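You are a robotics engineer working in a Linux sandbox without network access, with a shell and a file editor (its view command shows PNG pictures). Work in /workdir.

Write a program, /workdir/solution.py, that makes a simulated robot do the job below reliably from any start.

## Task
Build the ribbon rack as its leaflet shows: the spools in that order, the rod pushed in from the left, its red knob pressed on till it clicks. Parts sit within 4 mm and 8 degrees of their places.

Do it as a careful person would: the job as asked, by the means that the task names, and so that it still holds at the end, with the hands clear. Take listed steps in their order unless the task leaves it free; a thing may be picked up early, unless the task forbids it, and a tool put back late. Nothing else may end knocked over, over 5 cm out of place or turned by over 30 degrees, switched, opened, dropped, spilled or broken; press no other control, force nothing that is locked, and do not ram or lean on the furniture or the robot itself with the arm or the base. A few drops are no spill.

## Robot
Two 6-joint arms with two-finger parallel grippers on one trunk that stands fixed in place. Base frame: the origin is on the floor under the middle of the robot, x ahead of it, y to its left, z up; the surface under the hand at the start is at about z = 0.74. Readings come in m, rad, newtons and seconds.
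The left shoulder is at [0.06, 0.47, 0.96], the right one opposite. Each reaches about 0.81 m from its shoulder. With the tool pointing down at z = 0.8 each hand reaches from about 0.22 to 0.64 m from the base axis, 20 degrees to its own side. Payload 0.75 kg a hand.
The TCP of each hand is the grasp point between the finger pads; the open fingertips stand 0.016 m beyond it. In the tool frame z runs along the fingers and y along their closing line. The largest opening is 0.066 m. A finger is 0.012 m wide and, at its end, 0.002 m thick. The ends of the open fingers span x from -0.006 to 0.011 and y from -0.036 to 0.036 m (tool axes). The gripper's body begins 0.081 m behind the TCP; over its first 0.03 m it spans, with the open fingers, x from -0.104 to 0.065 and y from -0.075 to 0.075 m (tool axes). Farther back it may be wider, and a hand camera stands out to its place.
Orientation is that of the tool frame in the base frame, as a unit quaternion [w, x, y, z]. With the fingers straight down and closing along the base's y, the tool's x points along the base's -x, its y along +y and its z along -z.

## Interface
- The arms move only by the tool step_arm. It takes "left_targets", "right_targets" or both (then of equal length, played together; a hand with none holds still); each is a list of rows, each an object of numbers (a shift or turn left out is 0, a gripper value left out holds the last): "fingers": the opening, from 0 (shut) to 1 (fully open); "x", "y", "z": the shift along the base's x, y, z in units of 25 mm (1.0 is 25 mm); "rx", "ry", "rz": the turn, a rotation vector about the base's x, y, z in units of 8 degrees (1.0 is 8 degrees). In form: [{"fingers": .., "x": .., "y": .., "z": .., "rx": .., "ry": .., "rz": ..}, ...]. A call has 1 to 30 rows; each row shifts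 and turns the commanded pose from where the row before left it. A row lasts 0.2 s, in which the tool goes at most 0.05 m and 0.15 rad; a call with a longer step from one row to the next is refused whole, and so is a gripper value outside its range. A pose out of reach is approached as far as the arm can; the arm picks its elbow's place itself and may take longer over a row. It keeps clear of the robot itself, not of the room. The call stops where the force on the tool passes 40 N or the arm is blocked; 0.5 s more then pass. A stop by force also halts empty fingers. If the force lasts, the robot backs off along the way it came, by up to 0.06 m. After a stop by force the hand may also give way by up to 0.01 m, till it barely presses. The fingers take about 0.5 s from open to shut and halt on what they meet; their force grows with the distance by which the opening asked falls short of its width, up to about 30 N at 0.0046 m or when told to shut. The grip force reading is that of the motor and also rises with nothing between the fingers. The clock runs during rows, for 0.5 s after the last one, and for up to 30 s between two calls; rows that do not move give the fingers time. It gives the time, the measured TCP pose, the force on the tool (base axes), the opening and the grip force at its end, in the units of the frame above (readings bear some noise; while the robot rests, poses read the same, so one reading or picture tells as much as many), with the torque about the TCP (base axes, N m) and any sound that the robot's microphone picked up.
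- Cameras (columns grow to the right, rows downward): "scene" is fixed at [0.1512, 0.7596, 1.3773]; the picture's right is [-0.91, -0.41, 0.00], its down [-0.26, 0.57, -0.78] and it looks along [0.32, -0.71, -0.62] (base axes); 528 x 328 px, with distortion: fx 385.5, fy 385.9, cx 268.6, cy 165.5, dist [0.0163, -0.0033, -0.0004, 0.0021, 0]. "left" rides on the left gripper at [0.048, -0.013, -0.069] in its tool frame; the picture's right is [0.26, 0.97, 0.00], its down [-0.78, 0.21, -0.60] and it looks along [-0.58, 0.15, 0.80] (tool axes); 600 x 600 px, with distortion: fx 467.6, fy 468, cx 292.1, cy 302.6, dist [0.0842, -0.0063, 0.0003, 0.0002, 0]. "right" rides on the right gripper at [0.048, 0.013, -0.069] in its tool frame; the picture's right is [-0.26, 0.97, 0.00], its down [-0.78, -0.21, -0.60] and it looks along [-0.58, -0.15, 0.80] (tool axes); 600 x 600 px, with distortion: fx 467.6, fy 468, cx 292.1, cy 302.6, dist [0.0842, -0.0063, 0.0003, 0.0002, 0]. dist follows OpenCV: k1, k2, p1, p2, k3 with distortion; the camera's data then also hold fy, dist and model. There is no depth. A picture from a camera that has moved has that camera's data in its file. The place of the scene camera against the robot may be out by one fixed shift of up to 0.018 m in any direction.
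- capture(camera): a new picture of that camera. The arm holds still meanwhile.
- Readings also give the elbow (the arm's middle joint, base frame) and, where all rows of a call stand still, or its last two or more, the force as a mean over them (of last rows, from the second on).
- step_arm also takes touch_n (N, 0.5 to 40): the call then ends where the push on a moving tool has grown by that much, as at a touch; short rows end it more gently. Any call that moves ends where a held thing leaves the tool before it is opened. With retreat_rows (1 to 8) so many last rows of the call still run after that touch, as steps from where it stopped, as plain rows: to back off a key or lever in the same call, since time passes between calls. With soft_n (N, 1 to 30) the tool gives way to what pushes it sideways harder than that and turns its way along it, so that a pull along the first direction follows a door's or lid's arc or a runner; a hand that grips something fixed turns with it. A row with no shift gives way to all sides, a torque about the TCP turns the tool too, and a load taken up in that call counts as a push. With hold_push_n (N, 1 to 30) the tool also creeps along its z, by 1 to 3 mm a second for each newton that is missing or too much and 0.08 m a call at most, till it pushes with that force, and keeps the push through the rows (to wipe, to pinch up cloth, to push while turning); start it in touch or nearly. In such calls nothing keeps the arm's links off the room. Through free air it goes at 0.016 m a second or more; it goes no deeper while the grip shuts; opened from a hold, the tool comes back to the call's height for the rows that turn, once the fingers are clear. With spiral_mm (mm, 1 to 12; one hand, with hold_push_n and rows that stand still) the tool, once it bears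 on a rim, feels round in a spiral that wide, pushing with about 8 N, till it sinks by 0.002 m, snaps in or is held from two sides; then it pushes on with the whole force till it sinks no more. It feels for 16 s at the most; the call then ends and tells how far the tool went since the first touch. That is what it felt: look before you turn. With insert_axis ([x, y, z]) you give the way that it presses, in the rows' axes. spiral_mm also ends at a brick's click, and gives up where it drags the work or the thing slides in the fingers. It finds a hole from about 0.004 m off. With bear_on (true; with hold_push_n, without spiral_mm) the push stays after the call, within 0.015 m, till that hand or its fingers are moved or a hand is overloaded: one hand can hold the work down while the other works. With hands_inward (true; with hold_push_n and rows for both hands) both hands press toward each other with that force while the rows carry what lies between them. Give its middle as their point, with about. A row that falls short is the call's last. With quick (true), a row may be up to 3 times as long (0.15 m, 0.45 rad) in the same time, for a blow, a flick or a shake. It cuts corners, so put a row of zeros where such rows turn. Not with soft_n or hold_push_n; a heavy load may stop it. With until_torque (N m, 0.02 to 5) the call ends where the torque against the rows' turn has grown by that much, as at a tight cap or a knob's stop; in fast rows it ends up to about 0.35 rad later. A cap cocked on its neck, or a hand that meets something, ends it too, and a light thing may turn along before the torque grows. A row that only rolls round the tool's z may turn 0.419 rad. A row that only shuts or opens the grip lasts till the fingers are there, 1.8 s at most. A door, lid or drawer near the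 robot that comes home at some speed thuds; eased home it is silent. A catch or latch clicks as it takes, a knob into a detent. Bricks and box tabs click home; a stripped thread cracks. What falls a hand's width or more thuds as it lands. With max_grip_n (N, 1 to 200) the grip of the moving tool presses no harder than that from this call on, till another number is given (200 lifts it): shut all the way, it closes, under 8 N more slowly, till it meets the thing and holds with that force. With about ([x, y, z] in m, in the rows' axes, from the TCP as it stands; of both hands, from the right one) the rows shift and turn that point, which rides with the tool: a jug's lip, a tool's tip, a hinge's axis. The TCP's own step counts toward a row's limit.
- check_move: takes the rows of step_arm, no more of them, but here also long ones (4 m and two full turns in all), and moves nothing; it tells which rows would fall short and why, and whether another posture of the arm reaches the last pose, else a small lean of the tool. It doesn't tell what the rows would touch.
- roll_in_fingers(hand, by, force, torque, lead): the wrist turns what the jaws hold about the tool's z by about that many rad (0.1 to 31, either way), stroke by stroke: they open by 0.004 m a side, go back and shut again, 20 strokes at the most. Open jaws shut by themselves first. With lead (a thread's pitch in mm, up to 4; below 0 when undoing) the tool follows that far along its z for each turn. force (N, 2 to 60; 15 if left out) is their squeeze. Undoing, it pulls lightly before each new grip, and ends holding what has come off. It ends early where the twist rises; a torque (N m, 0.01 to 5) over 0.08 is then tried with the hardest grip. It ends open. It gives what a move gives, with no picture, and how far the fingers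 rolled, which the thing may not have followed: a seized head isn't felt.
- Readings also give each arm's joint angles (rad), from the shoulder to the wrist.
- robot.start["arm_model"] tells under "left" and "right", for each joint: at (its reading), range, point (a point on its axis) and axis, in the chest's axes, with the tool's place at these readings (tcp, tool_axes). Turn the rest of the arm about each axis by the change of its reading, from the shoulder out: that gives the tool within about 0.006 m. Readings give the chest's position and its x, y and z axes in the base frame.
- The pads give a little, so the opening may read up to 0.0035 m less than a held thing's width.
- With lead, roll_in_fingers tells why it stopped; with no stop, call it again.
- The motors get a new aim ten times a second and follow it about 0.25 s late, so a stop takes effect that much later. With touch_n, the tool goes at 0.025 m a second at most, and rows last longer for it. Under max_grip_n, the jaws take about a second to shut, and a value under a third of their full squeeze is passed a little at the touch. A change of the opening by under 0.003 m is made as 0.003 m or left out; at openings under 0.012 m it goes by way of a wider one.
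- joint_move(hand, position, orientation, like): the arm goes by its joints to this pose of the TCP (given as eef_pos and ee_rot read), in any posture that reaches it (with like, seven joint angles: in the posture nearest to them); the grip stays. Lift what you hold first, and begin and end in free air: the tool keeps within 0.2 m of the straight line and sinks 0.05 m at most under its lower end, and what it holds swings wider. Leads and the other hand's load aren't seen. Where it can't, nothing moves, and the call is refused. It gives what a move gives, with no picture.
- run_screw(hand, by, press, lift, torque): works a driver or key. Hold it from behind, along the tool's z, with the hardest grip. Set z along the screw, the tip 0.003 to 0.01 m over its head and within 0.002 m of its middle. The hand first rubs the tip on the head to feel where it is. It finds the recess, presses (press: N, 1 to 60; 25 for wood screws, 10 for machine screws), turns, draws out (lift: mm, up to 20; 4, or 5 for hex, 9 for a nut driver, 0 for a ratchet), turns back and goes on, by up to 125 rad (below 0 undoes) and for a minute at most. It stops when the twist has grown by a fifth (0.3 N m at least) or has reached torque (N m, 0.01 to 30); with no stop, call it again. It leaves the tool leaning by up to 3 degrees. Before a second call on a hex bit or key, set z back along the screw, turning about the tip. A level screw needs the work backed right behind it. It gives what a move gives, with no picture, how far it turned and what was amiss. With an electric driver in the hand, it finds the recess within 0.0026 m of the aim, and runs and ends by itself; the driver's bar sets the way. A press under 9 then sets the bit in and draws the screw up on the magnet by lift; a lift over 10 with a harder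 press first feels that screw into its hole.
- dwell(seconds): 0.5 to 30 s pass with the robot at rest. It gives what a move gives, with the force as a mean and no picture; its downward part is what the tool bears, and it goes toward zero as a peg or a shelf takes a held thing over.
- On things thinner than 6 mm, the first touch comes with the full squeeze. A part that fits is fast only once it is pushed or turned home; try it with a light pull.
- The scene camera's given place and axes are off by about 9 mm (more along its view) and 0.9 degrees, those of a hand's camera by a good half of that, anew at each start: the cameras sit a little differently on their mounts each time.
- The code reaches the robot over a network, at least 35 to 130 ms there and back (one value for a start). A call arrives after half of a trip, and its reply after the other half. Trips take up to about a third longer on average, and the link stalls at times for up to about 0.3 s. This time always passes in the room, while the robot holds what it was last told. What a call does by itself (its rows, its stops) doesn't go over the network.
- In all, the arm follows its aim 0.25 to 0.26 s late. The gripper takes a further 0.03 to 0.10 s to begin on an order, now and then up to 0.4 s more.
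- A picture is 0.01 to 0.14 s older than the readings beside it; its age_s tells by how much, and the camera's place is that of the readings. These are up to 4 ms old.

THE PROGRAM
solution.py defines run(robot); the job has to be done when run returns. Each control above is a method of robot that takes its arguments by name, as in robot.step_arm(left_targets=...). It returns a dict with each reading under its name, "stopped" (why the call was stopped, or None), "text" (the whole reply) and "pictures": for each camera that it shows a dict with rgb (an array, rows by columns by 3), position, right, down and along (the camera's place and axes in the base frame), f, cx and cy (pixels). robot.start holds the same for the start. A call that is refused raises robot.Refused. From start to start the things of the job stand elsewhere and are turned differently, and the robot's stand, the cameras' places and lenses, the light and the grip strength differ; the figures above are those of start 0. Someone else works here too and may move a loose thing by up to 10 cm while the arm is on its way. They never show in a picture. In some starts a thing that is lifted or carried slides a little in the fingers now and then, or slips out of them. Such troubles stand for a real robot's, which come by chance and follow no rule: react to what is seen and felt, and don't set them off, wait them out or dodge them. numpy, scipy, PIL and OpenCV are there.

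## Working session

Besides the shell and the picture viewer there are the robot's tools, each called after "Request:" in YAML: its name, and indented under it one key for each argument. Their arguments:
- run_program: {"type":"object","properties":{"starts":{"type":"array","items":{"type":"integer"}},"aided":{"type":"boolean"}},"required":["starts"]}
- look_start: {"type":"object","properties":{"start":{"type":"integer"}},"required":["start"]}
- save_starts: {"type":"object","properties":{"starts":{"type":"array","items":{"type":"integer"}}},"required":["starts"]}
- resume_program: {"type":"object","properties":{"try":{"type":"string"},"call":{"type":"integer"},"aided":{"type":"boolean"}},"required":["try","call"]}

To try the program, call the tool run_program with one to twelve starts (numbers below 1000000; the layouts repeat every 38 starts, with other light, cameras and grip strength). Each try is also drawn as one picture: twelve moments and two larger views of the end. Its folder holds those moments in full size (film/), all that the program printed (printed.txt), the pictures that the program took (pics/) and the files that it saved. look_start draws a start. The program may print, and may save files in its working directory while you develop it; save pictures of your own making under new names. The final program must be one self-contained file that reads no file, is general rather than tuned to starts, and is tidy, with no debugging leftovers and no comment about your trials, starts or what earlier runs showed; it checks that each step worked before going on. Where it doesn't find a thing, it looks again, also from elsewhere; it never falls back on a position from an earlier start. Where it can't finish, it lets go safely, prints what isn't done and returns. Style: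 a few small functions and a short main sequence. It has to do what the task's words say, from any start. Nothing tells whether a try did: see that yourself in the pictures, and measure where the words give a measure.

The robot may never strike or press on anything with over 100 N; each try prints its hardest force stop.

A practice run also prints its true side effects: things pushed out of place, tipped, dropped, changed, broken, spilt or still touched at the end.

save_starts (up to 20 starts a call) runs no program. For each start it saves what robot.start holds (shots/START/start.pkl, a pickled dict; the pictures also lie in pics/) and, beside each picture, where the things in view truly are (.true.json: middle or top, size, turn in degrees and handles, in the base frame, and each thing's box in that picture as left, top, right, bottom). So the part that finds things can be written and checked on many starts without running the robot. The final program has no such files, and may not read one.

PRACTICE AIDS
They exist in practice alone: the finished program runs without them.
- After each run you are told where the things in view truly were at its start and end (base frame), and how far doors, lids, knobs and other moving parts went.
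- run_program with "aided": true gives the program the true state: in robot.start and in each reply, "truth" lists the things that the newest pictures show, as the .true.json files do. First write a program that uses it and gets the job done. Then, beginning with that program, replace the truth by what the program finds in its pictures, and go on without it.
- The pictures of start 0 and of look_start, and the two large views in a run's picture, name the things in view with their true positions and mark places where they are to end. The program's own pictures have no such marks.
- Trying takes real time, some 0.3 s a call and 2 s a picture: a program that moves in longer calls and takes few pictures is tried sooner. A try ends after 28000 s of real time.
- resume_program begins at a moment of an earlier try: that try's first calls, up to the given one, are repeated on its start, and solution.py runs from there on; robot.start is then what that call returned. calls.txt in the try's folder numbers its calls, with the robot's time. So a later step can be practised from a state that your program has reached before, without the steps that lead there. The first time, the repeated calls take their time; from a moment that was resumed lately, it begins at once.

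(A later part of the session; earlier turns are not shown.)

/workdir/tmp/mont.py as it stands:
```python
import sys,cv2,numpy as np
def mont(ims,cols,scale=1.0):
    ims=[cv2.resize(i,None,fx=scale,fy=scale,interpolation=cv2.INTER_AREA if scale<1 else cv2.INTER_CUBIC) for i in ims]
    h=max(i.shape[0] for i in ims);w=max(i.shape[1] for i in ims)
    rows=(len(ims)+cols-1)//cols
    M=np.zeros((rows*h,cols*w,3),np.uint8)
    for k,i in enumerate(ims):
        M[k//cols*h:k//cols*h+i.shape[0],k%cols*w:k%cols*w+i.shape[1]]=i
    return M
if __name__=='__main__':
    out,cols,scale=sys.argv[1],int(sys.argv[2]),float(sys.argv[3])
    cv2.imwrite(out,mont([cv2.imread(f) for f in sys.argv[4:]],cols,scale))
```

View /workdir/tmp/b.png

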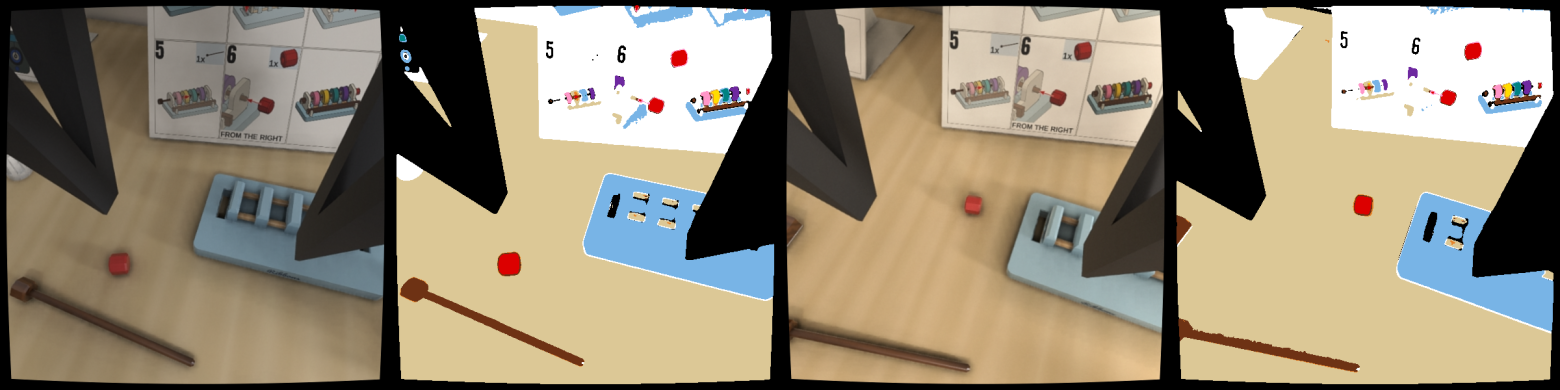

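View /workdir/tmp/a.png

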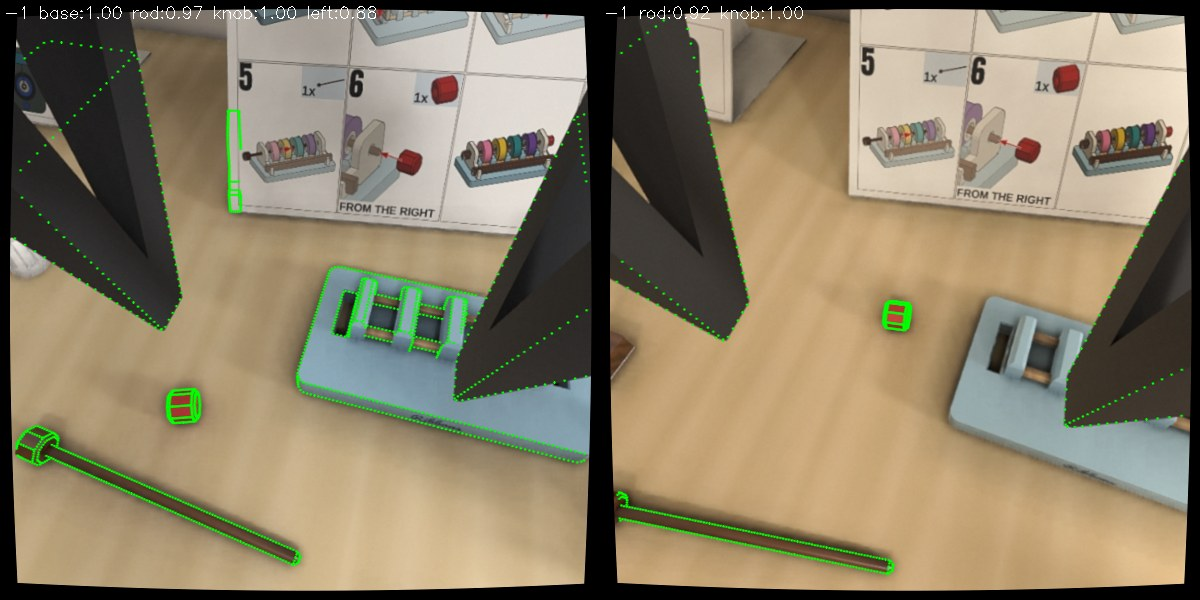

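Request:
run_program:
  starts: [3,12,8,7]
  aided: true

```text
start 3: the program ran to its end; ended at 52 s after 18 calls; force stops 0; side effects: none; picture: runs/011_start3/film.png
truly, at the start (base frame, m): end plate middle [0.421, -0.157, 0.779], turned -118.0 degrees; end plate middle [0.398, -0.2, 0.779], turned -118.0 degrees; measuring bar middle [0.289, -0.074, 0.749], turned -91.0 degrees; ribbon spool middle [0.547, -0.248, 0.771], turned 178.0 degrees; ribbon spool middle [0.55, -0.176, 0.771], turned 178.0 degrees; ribbon spool middle [0.546, -0.284, 0.771], turned 178.0 degrees; ribbon spool middle [0.549, -0.212, 0.771], turned 178.0 degrees; ribbon rod middle [0.333, 0.172, 0.748], turned 86.0 degrees; rod knob middle [0.397, 0.179, 0.751], turned -178.0 degrees; slotted holder middle [0.426, -0.187, 0.75], turned -118.0 degrees; ribbon rack base middle [0.493, -0.005, 0.762], turned -90.0 degrees; card reel holder middle [0.548, -0.23, 0.751], turned -92.0 degrees; spool pin middle [0.385, 0.39, 0.781], turned 0.0 degrees; ribbon rack leaflet middle [0.732, 0.03, 0.873], turned -82.0 degrees; spool pin middle [0.385, 0.43, 0.781], turned 0.0 degrees; cone holder middle [0.495, 0.385, 0.76], turned 0.0 degrees
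truly, at the end (base frame, m): end plate middle [0.421, -0.157, 0.779], turned -118.0 degrees; end plate middle [0.398, -0.2, 0.779], turned -118.0 degrees; measuring bar middle [0.289, -0.074, 0.749], turned -91.0 degrees; ribbon spool middle [0.547, -0.248, 0.771], turned 178.0 degrees; ribbon spool middle [0.55, -0.176, 0.771], turned 178.0 degrees; ribbon spool middle [0.546, -0.284, 0.771], turned 178.0 degrees; ribbon spool middle [0.549, -0.212, 0.771], turned 178.0 degrees; ribbon rod middle [0.333, 0.172, 0.748], turned 86.0 degrees; rod knob middle [0.397, 0.179, 0.751], turned -178.0 degrees; ribbon rack base middle [0.493, -0.005, 0.762], turned -90.0 degrees; slotted holder middle [0.426, -0.187, 0.75], turned -118.0 degrees; spool pin middle [0.385, 0.47, 0.781], turned 0.0 degrees; card reel holder middle [0.548, -0.23, 0.751], turned -92.0 degrees; pin holder middle [0.385, 0.43, 0.751], turned -90.0 degrees; square post middle [0.299, 0.525, 0.746], turned 89.0 degrees; cone holder middle [0.49, 0.465, 0.76], turned 0.0 degrees
 step [-1.1  0.7  1.5  0.2  0.1 -0. ] at [285.8 -74.4 749.1] yaw 89.0 ERR [-3.2 -0.4  0.1] (yaw -91.0 tilt 0)
   ov7 #14 r yellow spool     ok m 0.91 d 0.90 sh 0.73 step [-0.2  0.6 -0.3  0.1 -0.  -0.3] at [ 545.7 -178.8  770.5] yaw -93.0 ERR [-4.3 -2.8 -0.5] (yaw 178.0 tilt 90)
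   ov7 #14 r right end plate  ok m 0.98 d 0.88 sh 0.82 step [ 0.   0.  -0.3 -0.4 -0.4 -0. ] at [ 393.7 -201.3  778.6] yaw 61.7 ERR [-4.3 -1.3 -0.4] (yaw -118.0 tilt 0)
   ov7 #14 r purple spool     ok m 0.95 d 0.81 sh 0.74 step [0.  0.  0.1 0.2 0.  0.6] at [ 544.  -214.4  770.6] yaw -93.7 ERR [-5.  -2.4 -0.4] (yaw 178.0 tilt 90)
   ov7 #14 r pink spool       ok m 0.85 d 0.66 sh 0.84 step [-0.  -0.3  0.4 -0.   0.   0.3] at [ 541.5 -250.7  770.8] yaw -92.2 ERR [-5.5 -2.7 -0.2] (yaw 178.0 tilt 90)
   ov7 #14 r teal spool       ok m 0.83 d 0.76 sh 0.74 step [0.2 0.1 0.4 1.2 0.  0.1] at [ 539.5 -287.   770.8] yaw -93.8 ERR [-6.5 -3.  -0.2] (yaw 178.0 tilt 90)
   ov8 #16 r base             ok m 1.00 d 0.89 sh 0.79 step [ 0.7  0.3 -0.  -0.1 -0.1 -0. ] at [489.4  -6.7 761.9] yaw 89.7 ERR [-3.6 -1.7 -0.1] (yaw -90.0 tilt 0)
   ov9 #18 r base             ok m 0.94 d 0.79 sh 0.96 step [ 1.6 -1.2  0.3 -0.3 -0.1 -0.1] at [489.4  -6.8 761.9] yaw 89.6 ERR [-3.6 -1.8 -0.1] (yaw -90.0 tilt 0)
   ov9 #18 r knob             ok m 0.98 d 0.84 sh 1.00 step [-0.4  0.3  0.8  0.1  0.   0.2] at [394.7 177.  751.1] yaw 109.0 ERR [-2.3 -2.   0.1] (yaw -178.0 tilt 90)
base at [489.5  -6.8 761.8] yaw 89.7 ERR [-3.5 -1.8 -0.2] (yaw -90.0 tilt 0)
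left end plate at [ 416.1 -159.   778.9] yaw 61.6 ERR [-4.9 -2.  -0.1] (yaw -118.0 tilt 0)
right end plate at [ 393.7 -201.2  778.5] yaw 61.7 ERR [-4.3 -1.2 -0.5] (yaw -118.0 tilt 0)
measuring bar at [286.1 -74.1 749.1] yaw 89.0 ERR [-2.9 -0.1  0.1] (yaw -91.0 tilt 0)
pink spool at [ 541.9 -250.5  770.8] yaw -92.2 ERR [-5.1 -2.5 -0.2] (yaw 178.0 tilt 90)
yellow spool at [ 546.1 -178.7  770.6] yaw -93.0 ERR [-3.9 -2.7 -0.4] (yaw 178.0 tilt 90)
teal spool at [ 540.2 -286.8  770.8] yaw -93.8 ERR [-5.8 -2.8 -0.2] (yaw 178.0 tilt 90)
purple spool at [ 544.3 -214.4  770.6] yaw -93.8 ERR [-4.7 -2.4 -0.4] (yaw 178.0 tilt 90)
rod at [330.5 171.2 747.6] yaw 84.6 ERR [-2.5 -0.8 -0.4] (yaw 86.0 tilt 92)
knob at [394.7 177.  751.1] yaw 109.0 ERR [-2.3 -2.   0.1] (yaw -178.0 tilt 90)
missing []
[-0.11 -0.32  0.38 -1.22 -0.85 -0.5 ] [ -0.11  -4.82 -10.79  -0.26   0.36   0.02]
[-0.86 -0.56  0.89  2.4   0.35 -0.47] [-4.85  0.77 -3.12 -0.37  0.17  0.24]
calls 19 clock 52.3 real 102 cpu 16

start 12: the program ran to its end; ended at 50 s after 18 calls; force stops 0; side effects: none; picture: runs/011_start12/film.png
truly, at the start (base frame, m): end plate middle [0.309, -0.103, 0.779], turned -87.0 degrees; end plate middle [0.312, -0.151, 0.779], turned -87.0 degrees; measuring bar middle [0.299, 0.072, 0.749], turned -86.0 degrees; ribbon spool middle [0.487, -0.16, 0.771], turned 170.0 degrees; ribbon spool middle [0.499, -0.089, 0.771], turned 170.0 degrees; ribbon spool middle [0.48, -0.195, 0.771], turned 170.0 degrees; ribbon spool middle [0.493, -0.124, 0.771], turned 170.0 degrees; ribbon rod middle [0.312, 0.31, 0.748], turned 102.0 degrees; rod knob middle [0.509, 0.271, 0.751], turned 171.0 degrees; slotted holder middle [0.329, -0.126, 0.75], turned -87.0 degrees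; card reel holder middle [0.49, -0.142, 0.751], turned -100.0 degrees; ribbon rack base middle [0.493, 0.095, 0.762], turned -90.0 degrees; spool pin middle [0.385, 0.49, 0.781], turned 0.0 degrees; spool pin middle [0.385, 0.53, 0.781], turned 0.0 degrees; cone holder middle [0.495, 0.485, 0.76], turned 0.0 degrees; pin holder middle [0.385, 0.53, 0.751], turned -90.0 degrees
truly, at the end (base frame, m): end plate middle [0.309, -0.103, 0.779], turned -87.0 degrees; end plate middle [0.312, -0.151, 0.779], turned -87.0 degrees; measuring bar middle [0.299, 0.072, 0.749], turned -86.0 degrees; ribbon spool middle [0.487, -0.16, 0.771], turned 170.0 degrees; ribbon spool middle [0.499, -0.089, 0.771], turned 170.0 degrees; ribbon spool middle [0.48, -0.195, 0.771], turned 170.0 degrees; ribbon spool middle [0.493, -0.124, 0.771], turned 170.0 degrees; ribbon rod middle [0.312, 0.31, 0.748], turned 102.0 degrees; rod knob middle [0.509, 0.271, 0.751], turned 171.0 degrees; ribbon rack base middle [0.493, 0.095, 0.762], turned -90.0 degrees; slotted holder middle [0.329, -0.126, 0.75], turned -87.0 degrees; card reel holder middle [0.49, -0.142, 0.751], turned -100.0 degrees; spool pin middle [0.385, 0.49, 0.781], turned 0.0 degrees; spool pin middle [0.385, 0.53, 0.781], turned 0.0 degrees; spool pin middle [0.385, 0.57, 0.781], turned 0.0 degrees; pin holder middle [0.385, 0.53, 0.751], turned -90.0 degrees
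0.4 -0. ] (yaw -87.0 tilt 0)
   ov6 #12 r teal spool       ok m 0.78 d 1.00 sh 0.74 step [ 0.  -0.2  0.6 -1.  -0.  -0.1] at [ 481.  -195.5  770.8] yaw 79.6 ERR [ 1.  -0.5 -0.2] (yaw 170.0 tilt 90)
   ov6 #12 r pink spool       ok m 0.73 d 0.85 sh 0.74 step [ 0.3  0.2  0.4 -0.5 -0.   0.1] at [ 487.2 -159.3  770.7] yaw 80.0 ERR [ 0.2  0.7 -0.3] (yaw 170.0 tilt 90)
   ov6 #12 r purple spool     ok m 0.62 d 0.79 sh 0.74 step [-0.1 -0.4  0.4  0.3  0.   0. ] at [ 493.1 -123.4  770.8] yaw -100.7 ERR [ 0.1  0.6 -0.2] (yaw 170.0 tilt 90)
   ov7 #14 r pink spool       ok m 1.00 d 0.81 sh 0.52 step [ 0.9  1.2  1.  -0.4  0.   0.4] at [ 488.2 -158.7  770.8] yaw 80.5 ERR [ 1.2  1.3 -0.2] (yaw 170.0 tilt 90)
   ov7 #14 r teal spool       ok m 1.00 d 0.92 sh 0.77 step [-1.2  0.5  1.1 -0.1  0.  -0.4] at [ 480.7 -194.2  771.4] yaw 79.3 ERR [0.7 0.8 0.4] (yaw 170.0 tilt 90)
   ov8 #16 r base             ok m 0.99 d 0.92 sh 0.88 step [-1.   1.4 -0.3  0.1  0.4  0.1] at [494.1  97.2 761.6] yaw 90.3 ERR [ 1.1  2.2 -0.4] (yaw -90.0 tilt 0)
   ov8 #16 r knob             ok m 0.98 d 0.89 sh 0.57 step [-0.4  0.1 -0.1 -0.   0.  -0. ] at [508.2 271.8 751.3] yaw 100.5 ERR [-0.8  0.8  0.3] (yaw 171.0 tilt 90)
   ov9 #18 r base             ok m 0.80 d 0.89 sh 0.94 step [ 0.1 -0.2 -0.5  0.1  0.2 -0.1] at [494.2  97.5 761.7] yaw 90.3 ERR [ 1.2  2.5 -0.3] (yaw -90.0 tilt 0)
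   ov9 #18 r knob             ok m 1.00 d 0.89 sh 1.00 step [-0.1  0.  -0.1 -0.   0.   0.1] at [508.1 272.1 751.3] yaw 100.6 ERR [-0.9  1.1  0.3] (yaw 171.0 tilt 90)
base at [494.2  97.5 761.7] yaw 90.3 ERR [ 1.2  2.5 -0.3] (yaw -90.0 tilt 0)
left end plate at [ 312.  -102.   778.4] yaw 93.8 ERR [ 3.   1.  -0.6] (yaw -87.0 tilt 0)
measuring bar at [303.8  71.9 749. ] yaw -85.8 ERR [ 4.8 -0.1 -0. ] (yaw -86.0 tilt 0)
pink spool at [ 490.8 -157.4  770.4] yaw 80.7 ERR [ 3.8  2.6 -0.6] (yaw 170.0 tilt 90)
yellow spool at [501.3 -86.1 771.1] yaw -99.7 ERR [2.3 2.9 0.1] (yaw 170.0 tilt 90)
teal spool at [ 483.8 -192.6  771.2] yaw 79.6 ERR [3.8 2.4 0.2] (yaw 170.0 tilt 90)
purple spool at [ 496.  -121.4  770.8] yaw -100.3 ERR [ 3.   2.6 -0.2] (yaw 170.0 tilt 90)
rod at [311.2 309.  747.7] yaw 100.9 ERR [-0.8 -1.  -0.3] (yaw 102.0 tilt 92)
knob at [508.1 272.1 751.3] yaw 100.6 ERR [-0.9  1.1  0.3] (yaw 171.0 tilt 90)
missing ['right end plate']
[ 1.94 -0.2   0.27 -3.69  0.72 -3.75] [-1.4  -3.38  4.22  0.06  0.18 -0.28]
[ 0.71  0.02 -0.01 -0.48 -2.42  0.41] [ 6.64  2.36  3.38 -0.1  -0.13 -0.17]
calls 19 clock 49.9 real 95 cpu 16

start 8: the program ran to its end; ended at 51 s after 18 calls; force stops 0; side effects: none; picture: runs/011_start8/film.png
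truly, at the start (base frame, m): end plate middle [0.296, -0.297, 0.779], turned -83.0 degrees; end plate middle [0.302, -0.345, 0.779], turned -83.0 degrees; measuring bar middle [0.267, -0.145, 0.749], turned -68.0 degrees; ribbon spool middle [0.457, -0.272, 0.771], turned -172.0 degrees; ribbon spool middle [0.447, -0.2, 0.771], turned -172.0 degrees; ribbon spool middle [0.463, -0.307, 0.771], turned -172.0 degrees; ribbon spool middle [0.452, -0.236, 0.771], turned -172.0 degrees; ribbon rod middle [0.222, 0.138, 0.748], turned 102.0 degrees; rod knob middle [0.412, 0.145, 0.751], turned 125.0 degrees; ribbon rack base middle [0.393, -0.055, 0.762], turned -90.0 degrees; slotted holder middle [0.317, -0.319, 0.75], turned -83.0 degrees; card reel holder middle [0.455, -0.254, 0.751], turned -82.0 degrees; spool pin middle [0.285, 0.34, 0.781], turned 0.0 degrees; cone holder middle [0.395, 0.335, 0.76], turned 0.0 degrees; ribbon rack leaflet middle [0.679, -0.031, 0.873], turned -86.0 degrees; spool pin middle [0.285, 0.38, 0.781], turned 0.0 degrees
truly, at the end (base frame, m): end plate middle [0.296, -0.297, 0.779], turned -83.0 degrees; end plate middle [0.302, -0.345, 0.779], turned -83.0 degrees; measuring bar middle [0.267, -0.145, 0.749], turned -68.0 degrees; ribbon spool middle [0.457, -0.272, 0.771], turned -172.0 degrees; ribbon spool middle [0.447, -0.2, 0.771], turned -172.0 degrees; ribbon spool middle [0.463, -0.307, 0.771], turned -172.0 degrees; ribbon spool middle [0.452, -0.236, 0.771], turned -172.0 degrees; ribbon rod middle [0.222, 0.138, 0.748], turned 102.0 degrees; rod knob middle [0.412, 0.145, 0.751], turned 125.0 degrees; ribbon rack base middle [0.393, -0.055, 0.762], turned -90.0 degrees; spool pin middle [0.285, 0.42, 0.781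], turned 0.0 degrees; card reel holder middle [0.455, -0.254, 0.751], turned -82.0 degrees; cone holder middle [0.39, 0.415, 0.76], turned 0.0 degrees; pin holder middle [0.285, 0.38, 0.751], turned -90.0 degrees; slotted holder middle [0.317, -0.319, 0.75], turned -83.0 degrees; guide bar middle [0.283, 0.61, 0.746], turned -90.0 degrees
p [ 0.2 -0.  -0.2 -0.4  0.9  0. ] at [ 305.1 -344.9  779.1] yaw 97.3 ERR [3.1 0.1 0.1] (yaw -83.0 tilt 0)
   ov7 #14 r teal spool       ok m 0.82 d 0.99 sh 0.78 step [ 0.5 -0.   0.4 -0.7 -0.   0.1] at [ 465.4 -306.   770.7] yaw 98.3 ERR [ 2.4  1.  -0.3] (yaw -172.0 tilt 90)
   ov7 #14 r pink spool       ok m 0.98 d 0.67 sh 0.82 step [ 0.1 -0.   0.5 -1.1 -0.   0.1] at [ 459.3 -271.   770.9] yaw 100.7 ERR [ 2.3  1.  -0.1] (yaw -172.0 tilt 90)
   ov7 #14 r purple spool     ok m 0.93 d 0.63 sh 0.77 step [ 0.6 -0.3  0.2  0.2  0.   0.3] at [ 453.7 -235.5  770.6] yaw -80.2 ERR [ 1.7  0.5 -0.4] (yaw -172.0 tilt 90)
   ov8 #16 r base             ok m 0.78 d 0.83 sh 0.82 step [ 1.1 -0.7  0.4 -0.3  0.  -0.1] at [395.  -53.9 762. ] yaw 90.4 ERR [2.  1.1 0. ] (yaw -90.0 tilt 0)
   ov8 #16 r measuring bar    NO m 0.94 d 1.00 sh 0.08 step [-0.3 -0.   0.3 -0.   0.1 -0.1] at [ 256.3 -110.8  749. ] yaw 112.7 ERR [-10.7  34.2  -0. ] (yaw -68.0 tilt 0)
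   ov9 #18 r base             ok m 1.00 d 0.83 sh 0.98 step [ 1.8 -1.2  0.5 -0.3 -0.1 -0. ] at [395.8 -53.7 762.1] yaw 90.4 ERR [2.8 1.3 0.1] (yaw -90.0 tilt 0)
   ov9 #18 r measuring bar    ok m 0.87 d 0.94 sh 0.21 step [-0.2  0.   0.1 -0.  -0.   0. ] at [ 257.2 -110.8  749. ] yaw 112.8 ERR [-9.8 34.2 -0. ] (yaw -68.0 tilt 0)
   ov9 #18 r knob             ok m 1.00 d 0.92 sh 1.00 step [ 1.1  0.9  0.6 -0.1 -0.   0.3] at [413.  145.8 751.1] yaw -126.0 ERR [1.  0.8 0.1] (yaw 125.0 tilt 90)
base at [395.4 -53.7 761.9] yaw 90.5 ERR [ 2.4  1.3 -0.1] (yaw -90.0 tilt 0)
left end plate at [ 300.  -296.5  778.7] yaw 97.4 ERR [ 4.   0.5 -0.3] (yaw -83.0 tilt 0)
right end plate at [ 306.3 -344.2  778.8] yaw 97.3 ERR [ 4.3  0.8 -0.2] (yaw -83.0 tilt 0)
measuring bar at [ 256.8 -110.9  749. ] yaw 112.8 ERR [-10.2  34.1  -0. ] (yaw -68.0 tilt 0)
pink spool at [ 461.2 -270.3  770.9] yaw 100.8 ERR [ 4.2  1.7 -0.1] (yaw -172.0 tilt 90)
yellow spool at [ 449.9 -198.4  771. ] yaw 98.3 ERR [2.9 1.6 0. ] (yaw -172.0 tilt 90)
teal spool at [ 466.9 -305.3  770.7] yaw 98.4 ERR [ 3.9  1.7 -0.3] (yaw -172.0 tilt 90)
purple spool at [ 455.7 -234.7  770.7] yaw -80.1 ERR [ 3.7  1.3 -0.3] (yaw -172.0 tilt 90)
rod at [222.8 137.  747.7] yaw -77.8 ERR [ 0.8 -1.  -0.3] (yaw 102.0 tilt 92)
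knob at [413.  145.8 751.1] yaw -126.0 ERR [1.  0.8 0.1] (yaw 125.0 tilt 90)
missing []
[ 1.78 -0.74  0.51 -4.56 -0.29  1.16] [-2.71  3.06 -4.7  -0.15 -0.25 -0.11]
[ 0.92 -0.01  0.17 -0.38 -2.3   0.24] [-2.43  1.6   3.43 -0.59  0.04 -0.12]
calls 19 clock 51.2 real 101 cpu 17

start 7: the program crashed; ended at 13 s after 5 calls; force stops 0; side effects: none; picture: runs/011_start7/film.png
truly, at the start (base frame, m): end plate middle [0.329, -0.205, 0.779], turned -86.0 degrees; end plate middle [0.332, -0.253, 0.779], turned -86.0 degrees; measuring bar middle [0.616, -0.161, 0.749], turned -99.0 degrees; ribbon spool middle [0.488, -0.293, 0.771], turned 155.0 degrees; ribbon spool middle [0.518, -0.227, 0.771], turned 155.0 degrees; ribbon spool middle [0.472, -0.325, 0.771], turned 155.0 degrees; ribbon spool middle [0.503, -0.26, 0.771], turned 155.0 degrees; ribbon rod middle [0.417, 0.208, 0.748], turned 127.0 degrees; rod knob middle [0.324, 0.002, 0.751], turned 171.0 degrees; ribbon rack base middle [0.493, -0.055, 0.762], turned -90.0 degrees; slotted holder middle [0.349, -0.228, 0.75], turned -86.0 degrees; card reel holder middle [0.495, -0.276, 0.751], turned -115.0 degrees; cone holder middle [0.495, 0.335, 0.76], turned 0.0 degrees; pin holder middle [0.385, 0.38, 0.751], turned -90.0 degrees; ribbon rack leaflet middle [0.77, -0.085, 0.873], turned -86.0 degrees; cone holder middle [0.49, 0.415, 0.76], turned 0.0 degrees
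truly, at the end (base frame, m): end plate middle [0.329, -0.205, 0.779], turned -86.0 degrees; end plate middle [0.332, -0.253, 0.779], turned -86.0 degrees; measuring bar middle [0.616, -0.161, 0.749], turned -99.0 degrees; ribbon spool middle [0.488, -0.293, 0.771], turned 155.0 degrees; ribbon spool middle [0.518, -0.227, 0.771], turned 155.0 degrees; ribbon spool middle [0.472, -0.325, 0.771], turned 155.0 degrees; ribbon spool middle [0.503, -0.26, 0.771], turned 155.0 degrees; ribbon rod middle [0.417, 0.208, 0.748], turned 127.0 degrees; rod knob middle [0.324, 0.002, 0.751], turned 171.0 degrees; spool pin middle [0.385, 0.34, 0.781], turned 0.0 degrees; spool pin middle [0.385, 0.38, 0.781], turned 0.0 degrees; spool pin middle [0.385, 0.42, 0.781], turned 0.0 degrees; pin holder middle [0.385, 0.38, 0.751], turned -90.0 degrees; cone holder middle [0.495, 0.335, 0.76], turned 0.0 degrees; cone holder middle [0.49, 0.415, 0.76], turned 0.0 degrees; slotted holder middle [0.349, -0.228, 0.75], turned -86.0 degrees
   fingers match 1.00 [-2.22  4.15 -7.05 -0.39  0.04  0.37]
   fingers match 0.94 [ 6.27  4.62  1.84 -0.09  0.14 -0.23]
   ov2 #3 l rod              ok m 1.00 d 0.98 sh 0.52 step [  0.2  -0.2 -11.6   0.1   1.1  -0.4] at [409.5 200.2 747.6] yaw 123.5 ERR [-7.5 -7.8 -0.4] (yaw 127.0 tilt 92)
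   ov2 #3 l knob             ok m 0.95 d 0.74 sh 1.00 step [-6.1 -5.4 12.9  2.2 -2.   0.1] at [319.4  12.3 751. ] yaw -83.1 ERR [-4.6 10.3  0. ] (yaw 171.0 tilt 90)
   ov3 #5 l rod              ok m 0.86 d 0.90 sh 0.77 step [-14.2   3.9  -2.    0.5   1.    1. ] at [417.6 209.1 747.5] yaw 125.7 ERR [ 0.6  1.1 -0.5] (yaw 127.0 tilt 92)
calls 6 clock 12.7 real 36 cpu 7
Traceback (most recent call last):
  File "solution.py", line 1005, in run
    _run(_Robot(robot))
    ~~~~^^^^^^^^^^^^^^^
  File "solution.py", line 881, in run
    survey(bench)
    ~~~~~~^^^^^^^
  File "solution.py", line 875, in survey
    view = bench.peer(arm, bench.base.pose[:3, 3], 0.26, yaw * arm.sign)
                           ~~~~~~~~~~~~~~~^^^^^^^
TypeError: 'NoneType' object is not subscriptable
```

```bash
cd /workdir; python3 - <<'E'
import sys,cv2
sys.path.insert(0,'tmp')
from mont import mont
ims=[cv2.imread(f'runs/011_start7/ov_{i:03d}.jpg') for i in range(4)]+[cv2.imread(f'runs/011_start8/ov_{i:03d}.jpg') for i in range(2,10)]+[cv2.imread(f'runs/011_start12/ov_{i:03d}.jpg') for i in range(6,10)]
cv2.imwrite('tmp/a.png',mont(ims,4,0.62))
E
grep -E "rod|bar" runs/011_start8/printed.txt | cut -c1-170
```

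```text
   ov2 #3 l rod              ok m 0.72 d 0.56 sh 0.74 step [ 0.5  0.3  0.  -0.  -0.   0.1] at [211.4 130.5 747.7] yaw -78.1 ERR [-10.6  -7.5  -0.3] (yaw 102.0 tilt 92)
   ov6 #12 r measuring bar    ok m 0.93 d 0.97 sh 0.55 step [-0.   5.7 -0.3  0.  -0.1  0. ] at [ 256.3 -111.6  749. ] yaw 113.5 ERR [-10.7  33.4  -0. ] (yaw -68.0 tilt 0)
   ov7 #14 r measuring bar    ok m 0.93 d 0.87 sh 0.33 step [ 0.2 -1.5 -0.2 -0.   0.   0. ] at [ 254.6 -111.5  749. ] yaw 112.7 ERR [-12.4  33.5  -0. ] (yaw -68.0 tilt 0)
   ov8 #16 r measuring bar    NO m 0.94 d 1.00 sh 0.08 step [-0.3 -0.   0.3 -0.   0.1 -0.1] at [ 256.3 -110.8  749. ] yaw 112.7 ERR [-10.7  34.2  -0. ] (yaw -68.0 tilt 0)
   ov9 #18 r measuring bar    ok m 0.87 d 0.94 sh 0.21 step [-0.2  0.   0.1 -0.  -0.   0. ] at [ 257.2 -110.8  749. ] yaw 112.8 ERR [-9.8 34.2 -0. ] (yaw -68.0 tilt 0)
measuring bar at [ 256.8 -110.9  749. ] yaw 112.8 ERR [-10.2  34.1  -0. ] (yaw -68.0 tilt 0)
rod at [222.8 137.  747.7] yaw -77.8 ERR [ 0.8 -1.  -0.3] (yaw 102.0 tilt 92)
```

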